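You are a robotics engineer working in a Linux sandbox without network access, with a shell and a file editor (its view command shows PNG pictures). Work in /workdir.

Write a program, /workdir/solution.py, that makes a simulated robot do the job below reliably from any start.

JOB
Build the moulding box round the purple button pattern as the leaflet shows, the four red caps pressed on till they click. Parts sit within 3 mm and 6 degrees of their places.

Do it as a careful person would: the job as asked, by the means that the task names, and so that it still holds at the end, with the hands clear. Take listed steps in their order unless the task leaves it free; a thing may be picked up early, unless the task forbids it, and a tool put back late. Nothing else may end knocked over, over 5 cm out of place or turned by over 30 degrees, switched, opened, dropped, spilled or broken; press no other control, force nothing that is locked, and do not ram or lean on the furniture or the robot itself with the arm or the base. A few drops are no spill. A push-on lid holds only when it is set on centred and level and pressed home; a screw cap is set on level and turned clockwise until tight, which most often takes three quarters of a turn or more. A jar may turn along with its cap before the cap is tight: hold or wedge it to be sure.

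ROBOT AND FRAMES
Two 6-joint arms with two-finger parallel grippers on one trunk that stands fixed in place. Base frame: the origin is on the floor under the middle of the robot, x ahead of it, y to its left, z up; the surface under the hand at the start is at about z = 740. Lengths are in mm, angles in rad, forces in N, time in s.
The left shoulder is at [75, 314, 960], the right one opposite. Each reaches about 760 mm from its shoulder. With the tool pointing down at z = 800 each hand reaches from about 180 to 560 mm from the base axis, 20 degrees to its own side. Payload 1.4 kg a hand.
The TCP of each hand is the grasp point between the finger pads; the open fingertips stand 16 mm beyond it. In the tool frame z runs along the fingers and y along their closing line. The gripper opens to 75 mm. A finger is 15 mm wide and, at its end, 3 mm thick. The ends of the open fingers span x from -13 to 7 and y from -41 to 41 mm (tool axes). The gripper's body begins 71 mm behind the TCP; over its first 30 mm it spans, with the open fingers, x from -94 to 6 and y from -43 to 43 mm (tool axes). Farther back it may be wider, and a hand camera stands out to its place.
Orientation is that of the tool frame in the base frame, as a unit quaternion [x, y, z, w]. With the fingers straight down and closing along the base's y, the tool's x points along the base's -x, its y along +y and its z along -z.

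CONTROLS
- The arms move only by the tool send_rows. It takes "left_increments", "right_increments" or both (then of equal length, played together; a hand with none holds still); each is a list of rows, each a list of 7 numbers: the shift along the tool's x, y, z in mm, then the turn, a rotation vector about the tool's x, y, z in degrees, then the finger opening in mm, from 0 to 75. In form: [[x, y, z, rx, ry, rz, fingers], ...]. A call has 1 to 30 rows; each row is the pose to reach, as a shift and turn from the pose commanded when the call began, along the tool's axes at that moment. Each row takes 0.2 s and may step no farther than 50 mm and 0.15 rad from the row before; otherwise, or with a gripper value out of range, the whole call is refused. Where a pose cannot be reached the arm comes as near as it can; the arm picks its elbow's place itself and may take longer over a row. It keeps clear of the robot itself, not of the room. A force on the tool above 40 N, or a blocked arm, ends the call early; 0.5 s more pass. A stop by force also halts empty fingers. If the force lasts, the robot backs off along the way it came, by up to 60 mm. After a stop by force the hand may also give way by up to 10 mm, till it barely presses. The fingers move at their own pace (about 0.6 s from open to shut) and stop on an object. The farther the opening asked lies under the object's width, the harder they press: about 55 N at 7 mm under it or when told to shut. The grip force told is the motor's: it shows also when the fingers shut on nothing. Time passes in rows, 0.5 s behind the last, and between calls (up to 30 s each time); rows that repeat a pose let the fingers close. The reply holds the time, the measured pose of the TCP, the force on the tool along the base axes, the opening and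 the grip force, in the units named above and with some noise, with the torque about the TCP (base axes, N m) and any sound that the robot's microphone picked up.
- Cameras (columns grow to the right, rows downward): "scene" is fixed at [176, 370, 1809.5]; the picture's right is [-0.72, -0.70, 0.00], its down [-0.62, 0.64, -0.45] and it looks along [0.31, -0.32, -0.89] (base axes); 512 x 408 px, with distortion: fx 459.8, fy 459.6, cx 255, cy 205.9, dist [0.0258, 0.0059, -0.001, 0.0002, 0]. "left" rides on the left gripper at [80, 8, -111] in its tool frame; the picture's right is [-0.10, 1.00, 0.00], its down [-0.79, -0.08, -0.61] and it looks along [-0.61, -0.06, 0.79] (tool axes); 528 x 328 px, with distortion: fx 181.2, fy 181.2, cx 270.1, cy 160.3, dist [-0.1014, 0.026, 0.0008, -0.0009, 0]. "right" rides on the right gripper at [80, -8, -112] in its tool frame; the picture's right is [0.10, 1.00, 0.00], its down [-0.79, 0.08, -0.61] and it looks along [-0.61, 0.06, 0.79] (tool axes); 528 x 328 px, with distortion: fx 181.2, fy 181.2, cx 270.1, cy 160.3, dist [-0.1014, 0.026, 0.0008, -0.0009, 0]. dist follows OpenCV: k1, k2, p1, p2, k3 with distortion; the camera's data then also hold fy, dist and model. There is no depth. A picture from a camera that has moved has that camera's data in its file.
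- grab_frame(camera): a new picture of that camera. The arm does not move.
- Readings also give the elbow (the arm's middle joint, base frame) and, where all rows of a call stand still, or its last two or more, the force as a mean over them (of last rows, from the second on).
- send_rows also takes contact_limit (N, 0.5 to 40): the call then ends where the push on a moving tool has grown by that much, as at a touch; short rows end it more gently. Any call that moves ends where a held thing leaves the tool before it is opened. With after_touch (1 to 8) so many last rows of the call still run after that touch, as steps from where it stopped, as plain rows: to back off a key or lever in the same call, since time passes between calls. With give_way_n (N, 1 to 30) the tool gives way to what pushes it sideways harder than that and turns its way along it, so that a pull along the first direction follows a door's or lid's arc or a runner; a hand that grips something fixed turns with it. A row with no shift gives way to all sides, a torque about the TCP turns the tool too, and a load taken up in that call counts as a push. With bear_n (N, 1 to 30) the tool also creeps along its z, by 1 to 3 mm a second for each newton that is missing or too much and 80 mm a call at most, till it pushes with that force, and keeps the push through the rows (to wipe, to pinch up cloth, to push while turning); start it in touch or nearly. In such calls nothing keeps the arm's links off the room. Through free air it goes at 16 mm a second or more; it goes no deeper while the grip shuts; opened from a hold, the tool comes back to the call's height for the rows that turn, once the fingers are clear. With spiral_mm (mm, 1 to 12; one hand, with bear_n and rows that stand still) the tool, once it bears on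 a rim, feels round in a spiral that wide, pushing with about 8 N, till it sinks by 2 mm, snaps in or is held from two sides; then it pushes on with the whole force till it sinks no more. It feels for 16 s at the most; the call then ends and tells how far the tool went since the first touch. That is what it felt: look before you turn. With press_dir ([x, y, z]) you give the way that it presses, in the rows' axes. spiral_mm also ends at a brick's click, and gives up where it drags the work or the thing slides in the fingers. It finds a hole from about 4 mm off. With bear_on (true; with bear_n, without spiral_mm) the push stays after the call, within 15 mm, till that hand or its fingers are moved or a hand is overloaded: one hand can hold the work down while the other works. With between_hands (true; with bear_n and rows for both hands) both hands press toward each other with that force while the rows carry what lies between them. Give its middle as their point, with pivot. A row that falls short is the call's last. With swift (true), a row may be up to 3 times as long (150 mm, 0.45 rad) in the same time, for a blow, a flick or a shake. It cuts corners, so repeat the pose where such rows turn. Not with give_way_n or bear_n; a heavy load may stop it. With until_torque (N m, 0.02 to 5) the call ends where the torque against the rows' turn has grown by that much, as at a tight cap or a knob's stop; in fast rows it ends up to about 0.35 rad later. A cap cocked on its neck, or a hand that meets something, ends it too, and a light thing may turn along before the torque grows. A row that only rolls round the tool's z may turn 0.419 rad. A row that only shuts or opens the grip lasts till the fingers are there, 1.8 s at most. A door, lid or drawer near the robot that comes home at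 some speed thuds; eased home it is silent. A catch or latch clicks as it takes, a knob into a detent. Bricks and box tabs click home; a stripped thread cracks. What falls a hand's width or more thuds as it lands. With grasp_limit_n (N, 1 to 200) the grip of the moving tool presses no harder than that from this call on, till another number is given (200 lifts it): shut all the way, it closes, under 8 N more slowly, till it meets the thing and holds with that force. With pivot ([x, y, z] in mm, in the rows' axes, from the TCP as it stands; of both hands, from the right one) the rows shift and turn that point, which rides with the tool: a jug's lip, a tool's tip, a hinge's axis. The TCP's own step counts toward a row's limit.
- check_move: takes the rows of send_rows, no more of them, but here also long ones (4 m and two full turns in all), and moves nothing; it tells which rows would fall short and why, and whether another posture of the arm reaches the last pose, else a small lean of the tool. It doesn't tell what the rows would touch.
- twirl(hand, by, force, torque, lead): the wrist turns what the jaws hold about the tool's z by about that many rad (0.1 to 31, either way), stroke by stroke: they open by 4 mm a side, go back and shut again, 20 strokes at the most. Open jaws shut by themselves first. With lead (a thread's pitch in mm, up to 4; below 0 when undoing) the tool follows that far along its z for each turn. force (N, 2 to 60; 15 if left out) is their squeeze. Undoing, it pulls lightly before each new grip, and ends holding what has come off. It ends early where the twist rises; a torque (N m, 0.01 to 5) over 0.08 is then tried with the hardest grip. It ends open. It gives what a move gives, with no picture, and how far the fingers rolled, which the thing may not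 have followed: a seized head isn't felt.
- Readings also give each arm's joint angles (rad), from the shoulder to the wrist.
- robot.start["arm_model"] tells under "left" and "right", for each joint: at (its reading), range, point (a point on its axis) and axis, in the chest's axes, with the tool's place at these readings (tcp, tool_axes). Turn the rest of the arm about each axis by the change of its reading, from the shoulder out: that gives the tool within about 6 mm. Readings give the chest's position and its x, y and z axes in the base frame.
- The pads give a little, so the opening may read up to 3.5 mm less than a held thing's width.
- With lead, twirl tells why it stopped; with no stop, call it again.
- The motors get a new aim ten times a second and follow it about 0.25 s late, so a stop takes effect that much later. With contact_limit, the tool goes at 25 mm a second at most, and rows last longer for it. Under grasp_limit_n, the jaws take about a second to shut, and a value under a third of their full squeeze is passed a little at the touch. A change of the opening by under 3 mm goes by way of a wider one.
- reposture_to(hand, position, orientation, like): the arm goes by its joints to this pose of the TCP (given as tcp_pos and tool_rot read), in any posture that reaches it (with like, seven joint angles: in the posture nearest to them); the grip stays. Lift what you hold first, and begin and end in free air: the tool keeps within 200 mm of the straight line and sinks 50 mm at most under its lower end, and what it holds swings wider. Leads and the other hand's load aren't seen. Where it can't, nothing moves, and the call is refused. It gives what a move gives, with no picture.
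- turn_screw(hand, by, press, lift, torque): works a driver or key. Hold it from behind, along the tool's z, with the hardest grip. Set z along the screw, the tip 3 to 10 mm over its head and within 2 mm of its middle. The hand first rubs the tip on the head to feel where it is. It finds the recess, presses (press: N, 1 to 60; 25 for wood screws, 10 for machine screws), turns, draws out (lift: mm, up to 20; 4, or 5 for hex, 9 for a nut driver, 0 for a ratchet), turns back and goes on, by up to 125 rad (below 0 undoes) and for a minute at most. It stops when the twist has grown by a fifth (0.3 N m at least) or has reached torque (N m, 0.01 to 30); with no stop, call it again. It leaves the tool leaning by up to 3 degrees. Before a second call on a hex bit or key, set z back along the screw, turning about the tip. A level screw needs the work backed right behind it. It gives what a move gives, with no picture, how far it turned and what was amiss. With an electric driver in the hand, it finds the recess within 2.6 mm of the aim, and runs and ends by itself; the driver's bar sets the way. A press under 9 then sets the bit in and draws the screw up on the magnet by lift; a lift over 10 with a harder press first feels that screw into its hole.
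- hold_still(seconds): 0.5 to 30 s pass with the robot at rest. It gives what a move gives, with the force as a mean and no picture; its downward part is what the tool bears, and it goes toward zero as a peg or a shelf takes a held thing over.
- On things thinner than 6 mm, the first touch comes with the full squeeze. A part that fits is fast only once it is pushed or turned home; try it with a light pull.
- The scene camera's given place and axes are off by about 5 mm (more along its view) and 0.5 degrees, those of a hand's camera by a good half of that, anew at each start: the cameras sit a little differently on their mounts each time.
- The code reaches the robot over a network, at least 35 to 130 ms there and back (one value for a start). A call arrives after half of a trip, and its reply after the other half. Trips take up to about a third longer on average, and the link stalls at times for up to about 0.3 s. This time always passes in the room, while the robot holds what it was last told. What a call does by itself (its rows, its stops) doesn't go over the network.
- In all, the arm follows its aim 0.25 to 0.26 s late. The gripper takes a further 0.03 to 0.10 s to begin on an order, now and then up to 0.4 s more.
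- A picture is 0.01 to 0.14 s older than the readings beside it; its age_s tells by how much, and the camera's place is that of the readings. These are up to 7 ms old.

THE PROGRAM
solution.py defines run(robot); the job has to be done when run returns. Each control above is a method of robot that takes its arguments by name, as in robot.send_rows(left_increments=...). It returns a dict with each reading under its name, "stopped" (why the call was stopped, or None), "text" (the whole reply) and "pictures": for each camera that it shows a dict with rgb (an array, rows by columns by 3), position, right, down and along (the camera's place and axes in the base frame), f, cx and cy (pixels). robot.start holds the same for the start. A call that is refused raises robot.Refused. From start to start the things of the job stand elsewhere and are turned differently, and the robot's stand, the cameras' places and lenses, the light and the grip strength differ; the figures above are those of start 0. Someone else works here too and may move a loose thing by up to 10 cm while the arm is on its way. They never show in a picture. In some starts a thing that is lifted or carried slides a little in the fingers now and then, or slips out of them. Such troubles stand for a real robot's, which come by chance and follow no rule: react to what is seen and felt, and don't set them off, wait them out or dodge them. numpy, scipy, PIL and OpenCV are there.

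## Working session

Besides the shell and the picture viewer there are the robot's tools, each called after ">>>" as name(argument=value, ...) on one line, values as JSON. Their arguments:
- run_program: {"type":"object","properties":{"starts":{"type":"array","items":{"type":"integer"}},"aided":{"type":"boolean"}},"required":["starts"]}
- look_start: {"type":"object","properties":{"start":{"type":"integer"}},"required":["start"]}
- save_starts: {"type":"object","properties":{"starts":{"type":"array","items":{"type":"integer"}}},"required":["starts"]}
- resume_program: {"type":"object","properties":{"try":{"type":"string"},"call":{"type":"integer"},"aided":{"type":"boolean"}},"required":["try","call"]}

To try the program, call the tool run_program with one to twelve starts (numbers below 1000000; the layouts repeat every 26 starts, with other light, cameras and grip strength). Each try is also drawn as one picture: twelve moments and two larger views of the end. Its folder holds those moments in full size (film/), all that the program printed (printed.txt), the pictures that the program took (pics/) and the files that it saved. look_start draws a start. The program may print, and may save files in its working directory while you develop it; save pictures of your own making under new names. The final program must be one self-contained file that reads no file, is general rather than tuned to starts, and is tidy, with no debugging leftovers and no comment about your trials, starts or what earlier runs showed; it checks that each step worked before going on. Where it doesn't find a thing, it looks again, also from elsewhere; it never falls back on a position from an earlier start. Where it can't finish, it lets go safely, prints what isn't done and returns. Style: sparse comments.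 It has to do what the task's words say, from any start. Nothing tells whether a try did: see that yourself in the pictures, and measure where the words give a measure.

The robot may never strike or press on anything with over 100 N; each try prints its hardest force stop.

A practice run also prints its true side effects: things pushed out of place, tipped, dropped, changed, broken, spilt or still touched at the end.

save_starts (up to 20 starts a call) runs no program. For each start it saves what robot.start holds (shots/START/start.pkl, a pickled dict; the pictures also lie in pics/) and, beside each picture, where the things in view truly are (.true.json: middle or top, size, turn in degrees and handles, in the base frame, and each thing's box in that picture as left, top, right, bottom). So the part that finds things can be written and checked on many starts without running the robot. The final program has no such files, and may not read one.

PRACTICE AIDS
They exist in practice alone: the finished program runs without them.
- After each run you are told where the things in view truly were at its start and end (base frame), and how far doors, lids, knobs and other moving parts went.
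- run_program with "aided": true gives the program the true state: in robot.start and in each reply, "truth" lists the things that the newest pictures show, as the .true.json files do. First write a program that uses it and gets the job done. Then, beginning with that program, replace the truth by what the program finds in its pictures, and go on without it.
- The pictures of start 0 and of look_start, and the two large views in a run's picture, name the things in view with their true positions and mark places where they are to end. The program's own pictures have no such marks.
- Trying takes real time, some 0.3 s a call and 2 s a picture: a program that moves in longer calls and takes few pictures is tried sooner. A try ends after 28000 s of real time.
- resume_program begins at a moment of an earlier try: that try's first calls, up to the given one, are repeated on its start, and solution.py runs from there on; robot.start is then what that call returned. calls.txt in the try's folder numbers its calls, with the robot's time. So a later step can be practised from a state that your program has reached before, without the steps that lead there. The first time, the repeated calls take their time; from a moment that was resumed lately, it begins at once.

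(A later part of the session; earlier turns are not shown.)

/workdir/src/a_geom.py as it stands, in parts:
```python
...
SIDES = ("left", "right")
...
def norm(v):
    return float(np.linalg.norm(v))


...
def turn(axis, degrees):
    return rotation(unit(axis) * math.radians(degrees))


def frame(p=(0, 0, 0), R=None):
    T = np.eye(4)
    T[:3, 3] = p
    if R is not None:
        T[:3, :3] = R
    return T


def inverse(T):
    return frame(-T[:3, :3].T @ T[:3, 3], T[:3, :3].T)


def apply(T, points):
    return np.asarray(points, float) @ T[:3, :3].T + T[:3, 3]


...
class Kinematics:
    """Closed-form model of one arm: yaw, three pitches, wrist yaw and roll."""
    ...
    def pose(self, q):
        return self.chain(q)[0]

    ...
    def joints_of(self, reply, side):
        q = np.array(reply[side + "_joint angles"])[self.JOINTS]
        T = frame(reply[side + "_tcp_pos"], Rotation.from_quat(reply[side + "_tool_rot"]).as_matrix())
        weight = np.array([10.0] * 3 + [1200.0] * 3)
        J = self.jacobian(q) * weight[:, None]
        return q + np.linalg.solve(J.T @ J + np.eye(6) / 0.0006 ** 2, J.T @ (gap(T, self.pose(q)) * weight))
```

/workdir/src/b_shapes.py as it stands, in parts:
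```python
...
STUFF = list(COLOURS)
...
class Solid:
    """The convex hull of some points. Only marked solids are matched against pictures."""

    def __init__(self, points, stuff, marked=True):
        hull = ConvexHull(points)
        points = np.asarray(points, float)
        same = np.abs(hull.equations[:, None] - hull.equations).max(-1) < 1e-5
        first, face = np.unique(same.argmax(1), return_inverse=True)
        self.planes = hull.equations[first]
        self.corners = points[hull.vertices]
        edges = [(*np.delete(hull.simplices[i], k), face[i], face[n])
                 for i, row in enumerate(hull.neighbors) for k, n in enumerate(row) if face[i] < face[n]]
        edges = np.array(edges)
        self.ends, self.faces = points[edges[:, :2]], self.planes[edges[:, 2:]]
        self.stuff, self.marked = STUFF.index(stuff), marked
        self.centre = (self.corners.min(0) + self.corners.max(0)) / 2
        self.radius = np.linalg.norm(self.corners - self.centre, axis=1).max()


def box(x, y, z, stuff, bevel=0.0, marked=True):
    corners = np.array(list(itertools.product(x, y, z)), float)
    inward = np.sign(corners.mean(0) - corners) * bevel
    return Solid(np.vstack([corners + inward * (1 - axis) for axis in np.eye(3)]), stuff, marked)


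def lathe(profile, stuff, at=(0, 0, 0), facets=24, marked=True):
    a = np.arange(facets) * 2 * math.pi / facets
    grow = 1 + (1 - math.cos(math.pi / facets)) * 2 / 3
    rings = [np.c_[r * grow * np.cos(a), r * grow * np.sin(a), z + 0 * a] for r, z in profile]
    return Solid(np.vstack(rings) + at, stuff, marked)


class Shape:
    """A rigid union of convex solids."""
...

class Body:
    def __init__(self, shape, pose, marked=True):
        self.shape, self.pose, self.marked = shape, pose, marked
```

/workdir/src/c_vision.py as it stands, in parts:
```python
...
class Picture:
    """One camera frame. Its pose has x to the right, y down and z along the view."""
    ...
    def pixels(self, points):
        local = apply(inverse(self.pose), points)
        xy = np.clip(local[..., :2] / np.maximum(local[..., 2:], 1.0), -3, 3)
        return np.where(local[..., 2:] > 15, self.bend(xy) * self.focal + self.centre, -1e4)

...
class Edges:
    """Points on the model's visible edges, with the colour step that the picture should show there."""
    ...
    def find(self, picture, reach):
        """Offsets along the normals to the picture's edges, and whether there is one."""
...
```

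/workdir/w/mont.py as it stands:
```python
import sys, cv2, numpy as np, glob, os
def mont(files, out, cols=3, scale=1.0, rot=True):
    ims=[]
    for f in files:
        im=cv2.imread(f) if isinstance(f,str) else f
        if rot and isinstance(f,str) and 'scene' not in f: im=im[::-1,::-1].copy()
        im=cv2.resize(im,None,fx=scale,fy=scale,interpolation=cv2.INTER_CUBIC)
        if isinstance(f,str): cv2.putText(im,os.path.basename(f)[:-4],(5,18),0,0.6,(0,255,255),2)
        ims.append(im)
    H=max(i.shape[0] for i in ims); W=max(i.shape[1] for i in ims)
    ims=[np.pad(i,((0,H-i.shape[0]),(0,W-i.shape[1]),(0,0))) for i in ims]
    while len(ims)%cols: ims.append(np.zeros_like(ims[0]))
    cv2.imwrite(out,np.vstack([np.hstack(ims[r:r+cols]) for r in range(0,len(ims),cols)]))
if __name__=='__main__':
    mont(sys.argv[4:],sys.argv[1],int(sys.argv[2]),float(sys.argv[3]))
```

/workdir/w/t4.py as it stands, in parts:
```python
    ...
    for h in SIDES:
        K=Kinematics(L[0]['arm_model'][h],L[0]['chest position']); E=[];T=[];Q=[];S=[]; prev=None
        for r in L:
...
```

View /workdir/w/a.png

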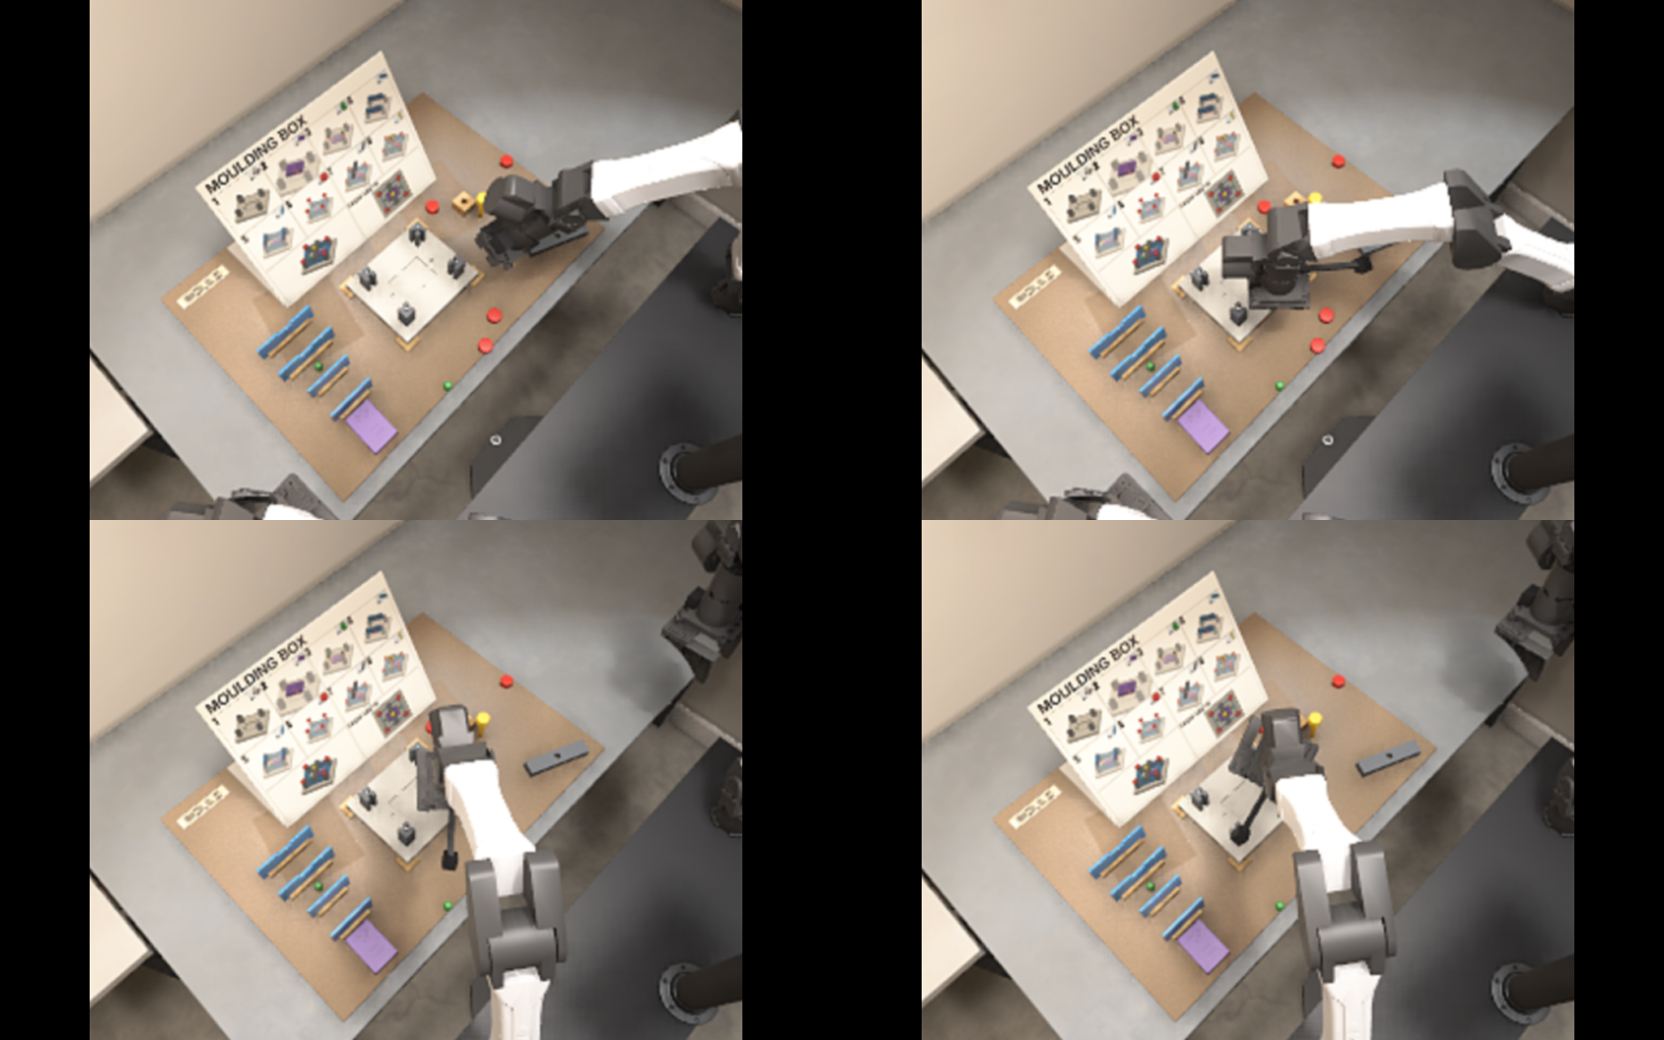

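```bash
cd /workdir && python3 - <<'E'
s=open('src/b_shapes.py').read()
s=s.replace('''        self.radius = np.linalg.norm(self.corners - self.centre, axis=1).max()
''','''        self.radius = np.linalg.norm(self.corners - self.centre, axis=1).max()

    def skin(self, spacing):
        """Points about evenly spread over the corners, edges and faces."""
        points = [self.corners]
        points += [np.linspace(a, b, math.ceil(norm(b - a) / spacing) + 1) for a, b in self.ends]
        grid = np.stack(np.meshgrid(*map(np.arange, self.corners.min(0), self.corners.max(0), [spacing] * 3)), -1)
        grid = grid.reshape(-1, 3)
        height = grid @ self.planes[:, :3].T + self.planes[:, 3]
        under = (height.max(1) < 0) & (height.max(1) > -spacing)
        points.append((grid - height.max(1)[:, None] * self.planes[height.argmax(1), :3])[under])
        points = np.vstack(points)
        return points[np.sort(np.unique(np.round(points / (0.7 * spacing)), axis=0, return_index=True)[1])]
''')
s=s.replace('''class Body:
    def __init__(self, shape, pose, marked=True):
        self.shape, self.pose, self.marked = shape, pose, marked
''','''class Body:
    def __init__(self, shape, pose=np.eye(4), marked=False):
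        self.shape, self.pose, self.marked = shape, pose, marked

    def moved(self, motion):
        return Body(self.shape, motion @ self.pose, self.marked)


class Ground:
    """A height map of the bench, in 1 mm cells."""

    CORNER, SIZE = np.array([-400, -640]), (780, 1240)
    MARGINS = (0, 2, 4, 7, 12, 22)

    def __init__(self, bodies, under=None):
        self.height = np.full(self.SIZE, TABLE, np.float32) if under is None else under.height.copy()
        for body in bodies:
            for solid in body.shape.solids:
                self.stamp(solid, body.pose)

    def stamp(self, solid, pose):
        corners = apply(pose, solid.corners)[:, :2] - self.CORNER
        low = np.clip(np.floor(corners.min(0)), 0, self.SIZE).astype(int)
        high = np.clip(np.ceil(corners.max(0)) + 1, 0, self.SIZE).astype(int)
        x, y = np.ogrid[low[0]:high[0], low[1]:high[1]] + self.CORNER.astype(object)
        top, bottom = np.full(high - low, np.inf), np.full(high - low, -np.inf)
        for a, b, c, d in solid.planes @ inverse(pose):
            c = c if abs(c) > 1e-6 else 1e-6
            level = (0.01 - a * x - b * y - d) / c
            top, bottom = (np.minimum(top, level), bottom) if c > 0 else (top, np.maximum(bottom, level))
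        cells = self.height[low[0]:high[0], low[1]:high[1]]
        np.maximum(cells, np.where(top >= bottom, top, TABLE), out=cells)

    @functools.cached_property
    def grown(self):
        maps = [self.height]
        for step in np.diff(self.MARGINS):
            maps.append(cv2.dilate(maps[-1], cv2.getStructuringElement(cv2.MORPH_ELLIPSE, (2 * step + 1,) * 2)))
        return np.stack(maps, -1).reshape(-1, len(maps))

    @functools.cached_property
    def shrunk(self):
        return cv2.erode(self.height, np.ones((3, 3))).ravel()

    def cells(self, points):
        ij = np.clip((points[..., :2] - self.CORNER + 0.5).astype(int), 0, np.subtract(self.SIZE, 1))
        return ij[..., 0] * self.SIZE[1] + ij[..., 1]

    def clearance(self, points):
        """How far each point is from what stands on the bench, 24 mm at most."""
        above = points[..., 2:].astype(np.float32) - self.grown[self.cells(points)]
        return np.minimum(above, np.float32(self.MARGINS) * 1.05 + 0.9).max(-1)

    def lift(self, points):
        """How far each set of points must rise, or may sink, to rest on the bench."""
        return (self.shrunk[self.cells(points)] - points[..., 2]).max(-1)
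''')
s=s.replace('''        x, y = np.ogrid[low[0]:high[0], low[1]:high[1]] + self.CORNER.astype(object)
''','''        x, y = np.arange(low[0], high[0])[:, None] + self.CORNER[0], np.arange(low[1], high[1]) + self.CORNER[1]
''')
s+='''

def placed(poses, points):
    """The points as each of a stack of poses puts them."""
    return points @ np.swapaxes(poses[..., :3, :3], -1, -2) + poses[..., None, :3, 3]
'''
open('src/b_shapes.py','w').write(s)
E
cat > src/b2_kit.py <<'E'


# ---------------------------------------------------------------- the kit
# All places are in the base's frame: its middle at board level, x toward the leaflet, y toward the wall racks.

BENCH_LEVEL, TABLE, PLATE, POCKET, POST, STUD, WALL, NOTCH = 749.0, -9.0, 20.0, 16.0, 68.0, 7.0, 47.5, 41.0
POSTS = [(52, 68), (52, -68), (-52, 68), (-52, -68)]
PEGS = [(0, 54), (0, -54)]
RACKS, RACK_Y = {"short wall": (-90, -30), "notched wall": (30, 90)}, 245
QUARTERS = list(itertools.product((-1, 1), (-1, 1)))


def board_shape():
    solids = [box((-200, 330), (-370, 370), (TABLE, 0), "board"),
              box((-230, 700), (-800, 800), (-40, TABLE), "table", marked=False),
              box((27, 63), (-218, -182), (0, 26), "wood"),
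              Solid([(x + d, y, z) for x, z in ((132.8, 5.6), (283.1, 268.4)) for y in (-210, 210) for d in (0, 2)],
                    "paper")]
    for s, t in QUARTERS:
        solids.append(box((s * 86, s * 96), (t * 76, t * 111), (0, 8), "wood"))
        solids.append(box((s * 61, s * 96), (t * 101, t * 111), (0, 8), "wood"))
    for name, half in (("short wall", 35), ("notched wall", 50)):
        for x, s in itertools.product(RACKS[name], (-1, 1)):
            solids.append(box((x + s * 4, x + s * 12), (RACK_Y - half, RACK_Y + half), (0, 12), "wood"))
    return Shape(solids)


def base_shape():
    def peg(x, y, z):
        return lathe([(3, z), (3, z + STUD - 1.5), (1.8, z + STUD)], "steel", (x, y, 0), 8, marked=False)

    solids = [box((-85, 85), (-100, 100), (0, POCKET), "plate")] + [peg(x, y, PLATE) for x, y in PEGS]
    for s in (-1, 1):
        solids.append(box((s * 27.6, s * 85), (-100, 100), (0, PLATE), "plate"))
        solids.append(box((-85, 85), (s * 40.6, s * 100), (0, PLATE), "plate"))
    for x, y in POSTS:
        solids.append(peg(x, y, POST))
        for along_x, along_y in (((-5, 12), (-5, 12)), ((3.55, 12), (-12, 12)), ((-12, 12), (3.55, 12)),
                                 ((-12, -3.55), (-12, -3.55))):
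            solids.append(box(x + np.sign(x) * np.array(along_x), y + np.sign(y) * np.array(along_y),
                              (PLATE, POST), "post"))
    return Shape(solids)


def finger_solids(width):
    slices = [(15.3, 3.0, -6, -0.2), (-8.8, 7.0, -28.3, 0.7), (-50, 24, -60, 2.2), (-62, 27, -94, 2.2)]
    return [Solid([(x, s * (width / 2 + y), z) for z, outer, back, inner in slices[i:i + 2]
                   for x in (5.7, back) for y in (inner, outer)], "finger", marked=i < 2)
            for i in range(3) for s in (-1, 1)]


PALM = box((-94, 8), (-50, 50), (-170, -62), "finger", marked=False)
HAND_CAMERA = [box((66, 102), (-24, 24), (-134, -96), "finger", 8, False),
               box((8, 80), (-12, 12), (-165, -112), "finger", 4, False)]


@functools.lru_cache(None)
def hand_shape(half_millimetres):
    return Shape(finger_solids(half_millimetres / 2) + [PALM])


@functools.lru_cache(None)
def hand_points(width):
    """Points on the hand, with the room that each should keep."""
    spacings = [4, 4, 9, 9, 18, 18, 25, 12, 20]
    points = np.vstack([s.skin(d) for s, d in zip(finger_solids(width) + [PALM] + HAND_CAMERA, spacings)])
    return points, np.interp(-points[:, 2], [0, 60], [1.0, 5.0])


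class Kind:
    """A sort of part. Its frame stands in the middle of its foot, with x along its length."""

    def __init__(self, name, solids, middle, spins, rests, grips, entry):
        self.name, self.shape, self.middle, self.entry = name, Shape(solids), np.array([0, 0, middle]), entry
        self.colour = STUFF[solids[0].stuff]
        self.radius = np.linalg.norm(self.shape.corners - self.middle, axis=1).max()
        self.points = np.vstack([s.skin(min(6, self.radius / 4)) for s in solids if s.marked])
        self.round = spins > 2
        self.spins = np.array([frame(R=turn(Z, a)) for a in np.arange(spins) * 360 / spins])
        self.rests = [np.eye(3)] + [turn(axis, degrees) for axis, degrees in rests]
        self.grips = grips


def kit():
    """Grips are (centre, closing axis, width, cost); entry is the height from which a part is let into its seat."""
    over, side = (X, 180), (X, 90)
    relief = [Solid([(x, y, z) for x, y in ((-29, -11), (-29, 11), (-9, 0)) for z in (16, 18)], "purple", False),
              box((8, 15), (-11, 11), (16, 18), "purple", marked=False),
              box((20, 27), (-11, 11), (16, 18), "purple", marked=False)]
    kinds = [
        Kind("pattern", [box((-40, 40), (-27, 27), (0, 16), "purple", 0.6)] + relief, 8, 1, [over, side, (X, -90)],
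             [((x, 0, z), a, 54, abs(x) / 40 + (z > 14) * 0.3) for x in (-24, -12, 0, 12, 24) for z in (14, 16)
              for a in (Y, -Y)], 4),
        Kind("cone", [lathe([(8, 0), (8, 13), (5, 20)], "green")], 10, 36, [side, over],
             [((0, 0, z), Y, 16, cost) for z, cost in ((11, 0), (13, 0.3), (15, 1))], STUD),
        Kind("notched wall", [box((-62.5, 62.5), (-3, 3), (0, NOTCH), "blue")]
             + [box((s * 16, s * 62.5), (-3, 3), (0, WALL), "blue") for s in (-1, 1)], 23, 2, [side, over],
             [((x, 0, z), a, 6, abs(x) / 80 + (z > 30) * 0.2) for x in (-24, -12, 0, 12, 24) for z in (29, 36)
              for a in (Y, -Y)]
             + [((x, 0, z), a, 46.5, 1 + (z - 49) / 2) for x in (-39.25, 39.25) for z in (49, 50) for a in (X, -X)], WALL),
        Kind("short wall", [box((-46.5, 46.5), (-3, 3), (0, WALL), "blue")], 23.7, 2, [side, (Y, 90)],
             [((x, 0, z), a, 6, abs(x) / 80 + (z - 36) / 20) for x in (-30, -20, -10, 0, 10, 20, 30) for z in (36, 43)
              for a in (Y, -Y)], WALL),
        Kind("cap", [lathe([(14, 0), (14, 12.7), (12.7, 14)], "red")], 7, 36, [over, side],
             [((0, 0, z), Y, 28, cost) for z, cost in ((11, 0), (12.5, 0.4))], STUD),
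        Kind("bridge", [box((-66, 66), (-15, 15), (4, 21), "grey")]
             + [box((s * 57, s * 66), (-15, 15), (0, 21), "grey") for s in (-1, 1)]
             + [lathe([(7, 3.9), (7, 21.1)], "hole", facets=16)], 12, 2, [side, over],
             [((x, 0, z), a, 30, abs(x) / 50 + (z - 14) / 10) for x in (-30, -15, 0, 15, 30) for z in (14, 18)
              for a in (Y, -Y)], 11),
        Kind("pin", [lathe([(5, 0), (6, 2), (6, 50)], "yellow", facets=16),
                     lathe([(6, 48), (13, 59), (13, 71)], "yellow")], 52, 36, [side, over],
             [((0, 0, z), Y, 26, cost) for z, cost in ((66, 0), (68, 0.3))], 45),
    ]
    return {kind.name: kind for kind in kinds}


BOARD, BASE, KINDS = board_shape(), base_shape(), kit()
E
cat > w/dev.py <<'E'
import pickle, sys, time, glob, json, os
sys.path.insert(0,'/workdir/w')
for f in sorted(glob.glob('/workdir/src/[a-k]*_*.py')):
    if '/ex' not in f: exec(compile(open(f).read(),f,'exec'))
np.set_printoptions(precision=2,suppress=True,linewidth=200)
def shots(run):
    L=pickle.load(open(f'/workdir/runs/{run}/log.pkl','rb')); out=[]
    K={h:Kinematics(L[0]['arm_model'][h],L[0]['chest position']) for h in SIDES}
    mount={h:inverse(K[h].pose(K[h].joints_of(L[0],h)))@Picture(L[0]['pictures'][h]).read for h in SIDES}
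    for r in L:
        if 'time_s' in r: last=r
        for c,d in r['pictures'].items():
            p=Picture(d); p.cam=c; p.reply=last; p.tag=r['tag']; p.truth=r.get('truth'); p.data=d
            if c!='scene': p.width=last[c+'_width']; p.mount=mount[c]; p.kin=K[c]; p.q=K[c].joints_of(last,c); p.qc=r.get('qc',{}).get(c)
            out.append(p)
    return out
def overlay(p,bodies,s=3,at=None,half=60,gamma=0.8,flip=True):
    E=Edges(p,bodies,2); off,ok=E.find(p,2)
    im=cv2.resize((255*(np.clip(p.raw,0,255)/255)**gamma).astype(np.uint8)[:,:,::-1],None,fx=s,fy=s,interpolation=cv2.INTER_CUBIC)
    for i,(u,t) in enumerate(zip(E.uv,E.tangent)):
        c=(0,255,0) if ok[i] and abs(off[i])<0.7 else (0,0,255)
        a,b=((u+0.5+k*0.5*t)*s-0.5 for k in (-1,1))
        cv2.line(im,tuple(int(v*16) for v in a),tuple(int(v*16) for v in b),c,1,cv2.LINE_AA,4)
    if at is not None: im=cv2.getRectSubPix(im,(2*half*s,2*half*s),tuple(float(round(v)) for v in p.pixels(np.array(at,float))*s))
    return im[::-1,::-1].copy() if flip and p.size[0]>520 else im
from mont import mont
E
mkdir -p w/old && mv src/ex*.py w/old/ && python3 - <<'E'
import time; t=time.time()
exec(open('/workdir/w/dev.py').read()); print(time.time()-t)
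t=time.time(); G=Ground([Body(BOARD),Body(BASE)]); print(time.time()-t); t=time.time(); G.grown; print(time.time()-t)
t=time.time(); P,r=hand_points(30); print(len(P),time.time()-t, {k:len(v.points) for k,v in KINDS.items()})
T=np.tile(frame((0,0,100)),(500,1,1)); t=time.time(); c=G.clearance(placed(T,P)); print(time.time()-t)
E
```

```text
Traceback (most recent call last):
  File "<stdin>", line 2, in <module>
  File "<string>", line 4, in <module>
  File "/workdir/src/b2_kit.py", line 52, in <module>
    PALM = box((-94, 8), (-50, 50), (-170, -62), "finger", marked=False)
           ^^^
NameError: name 'box' is not defined
```

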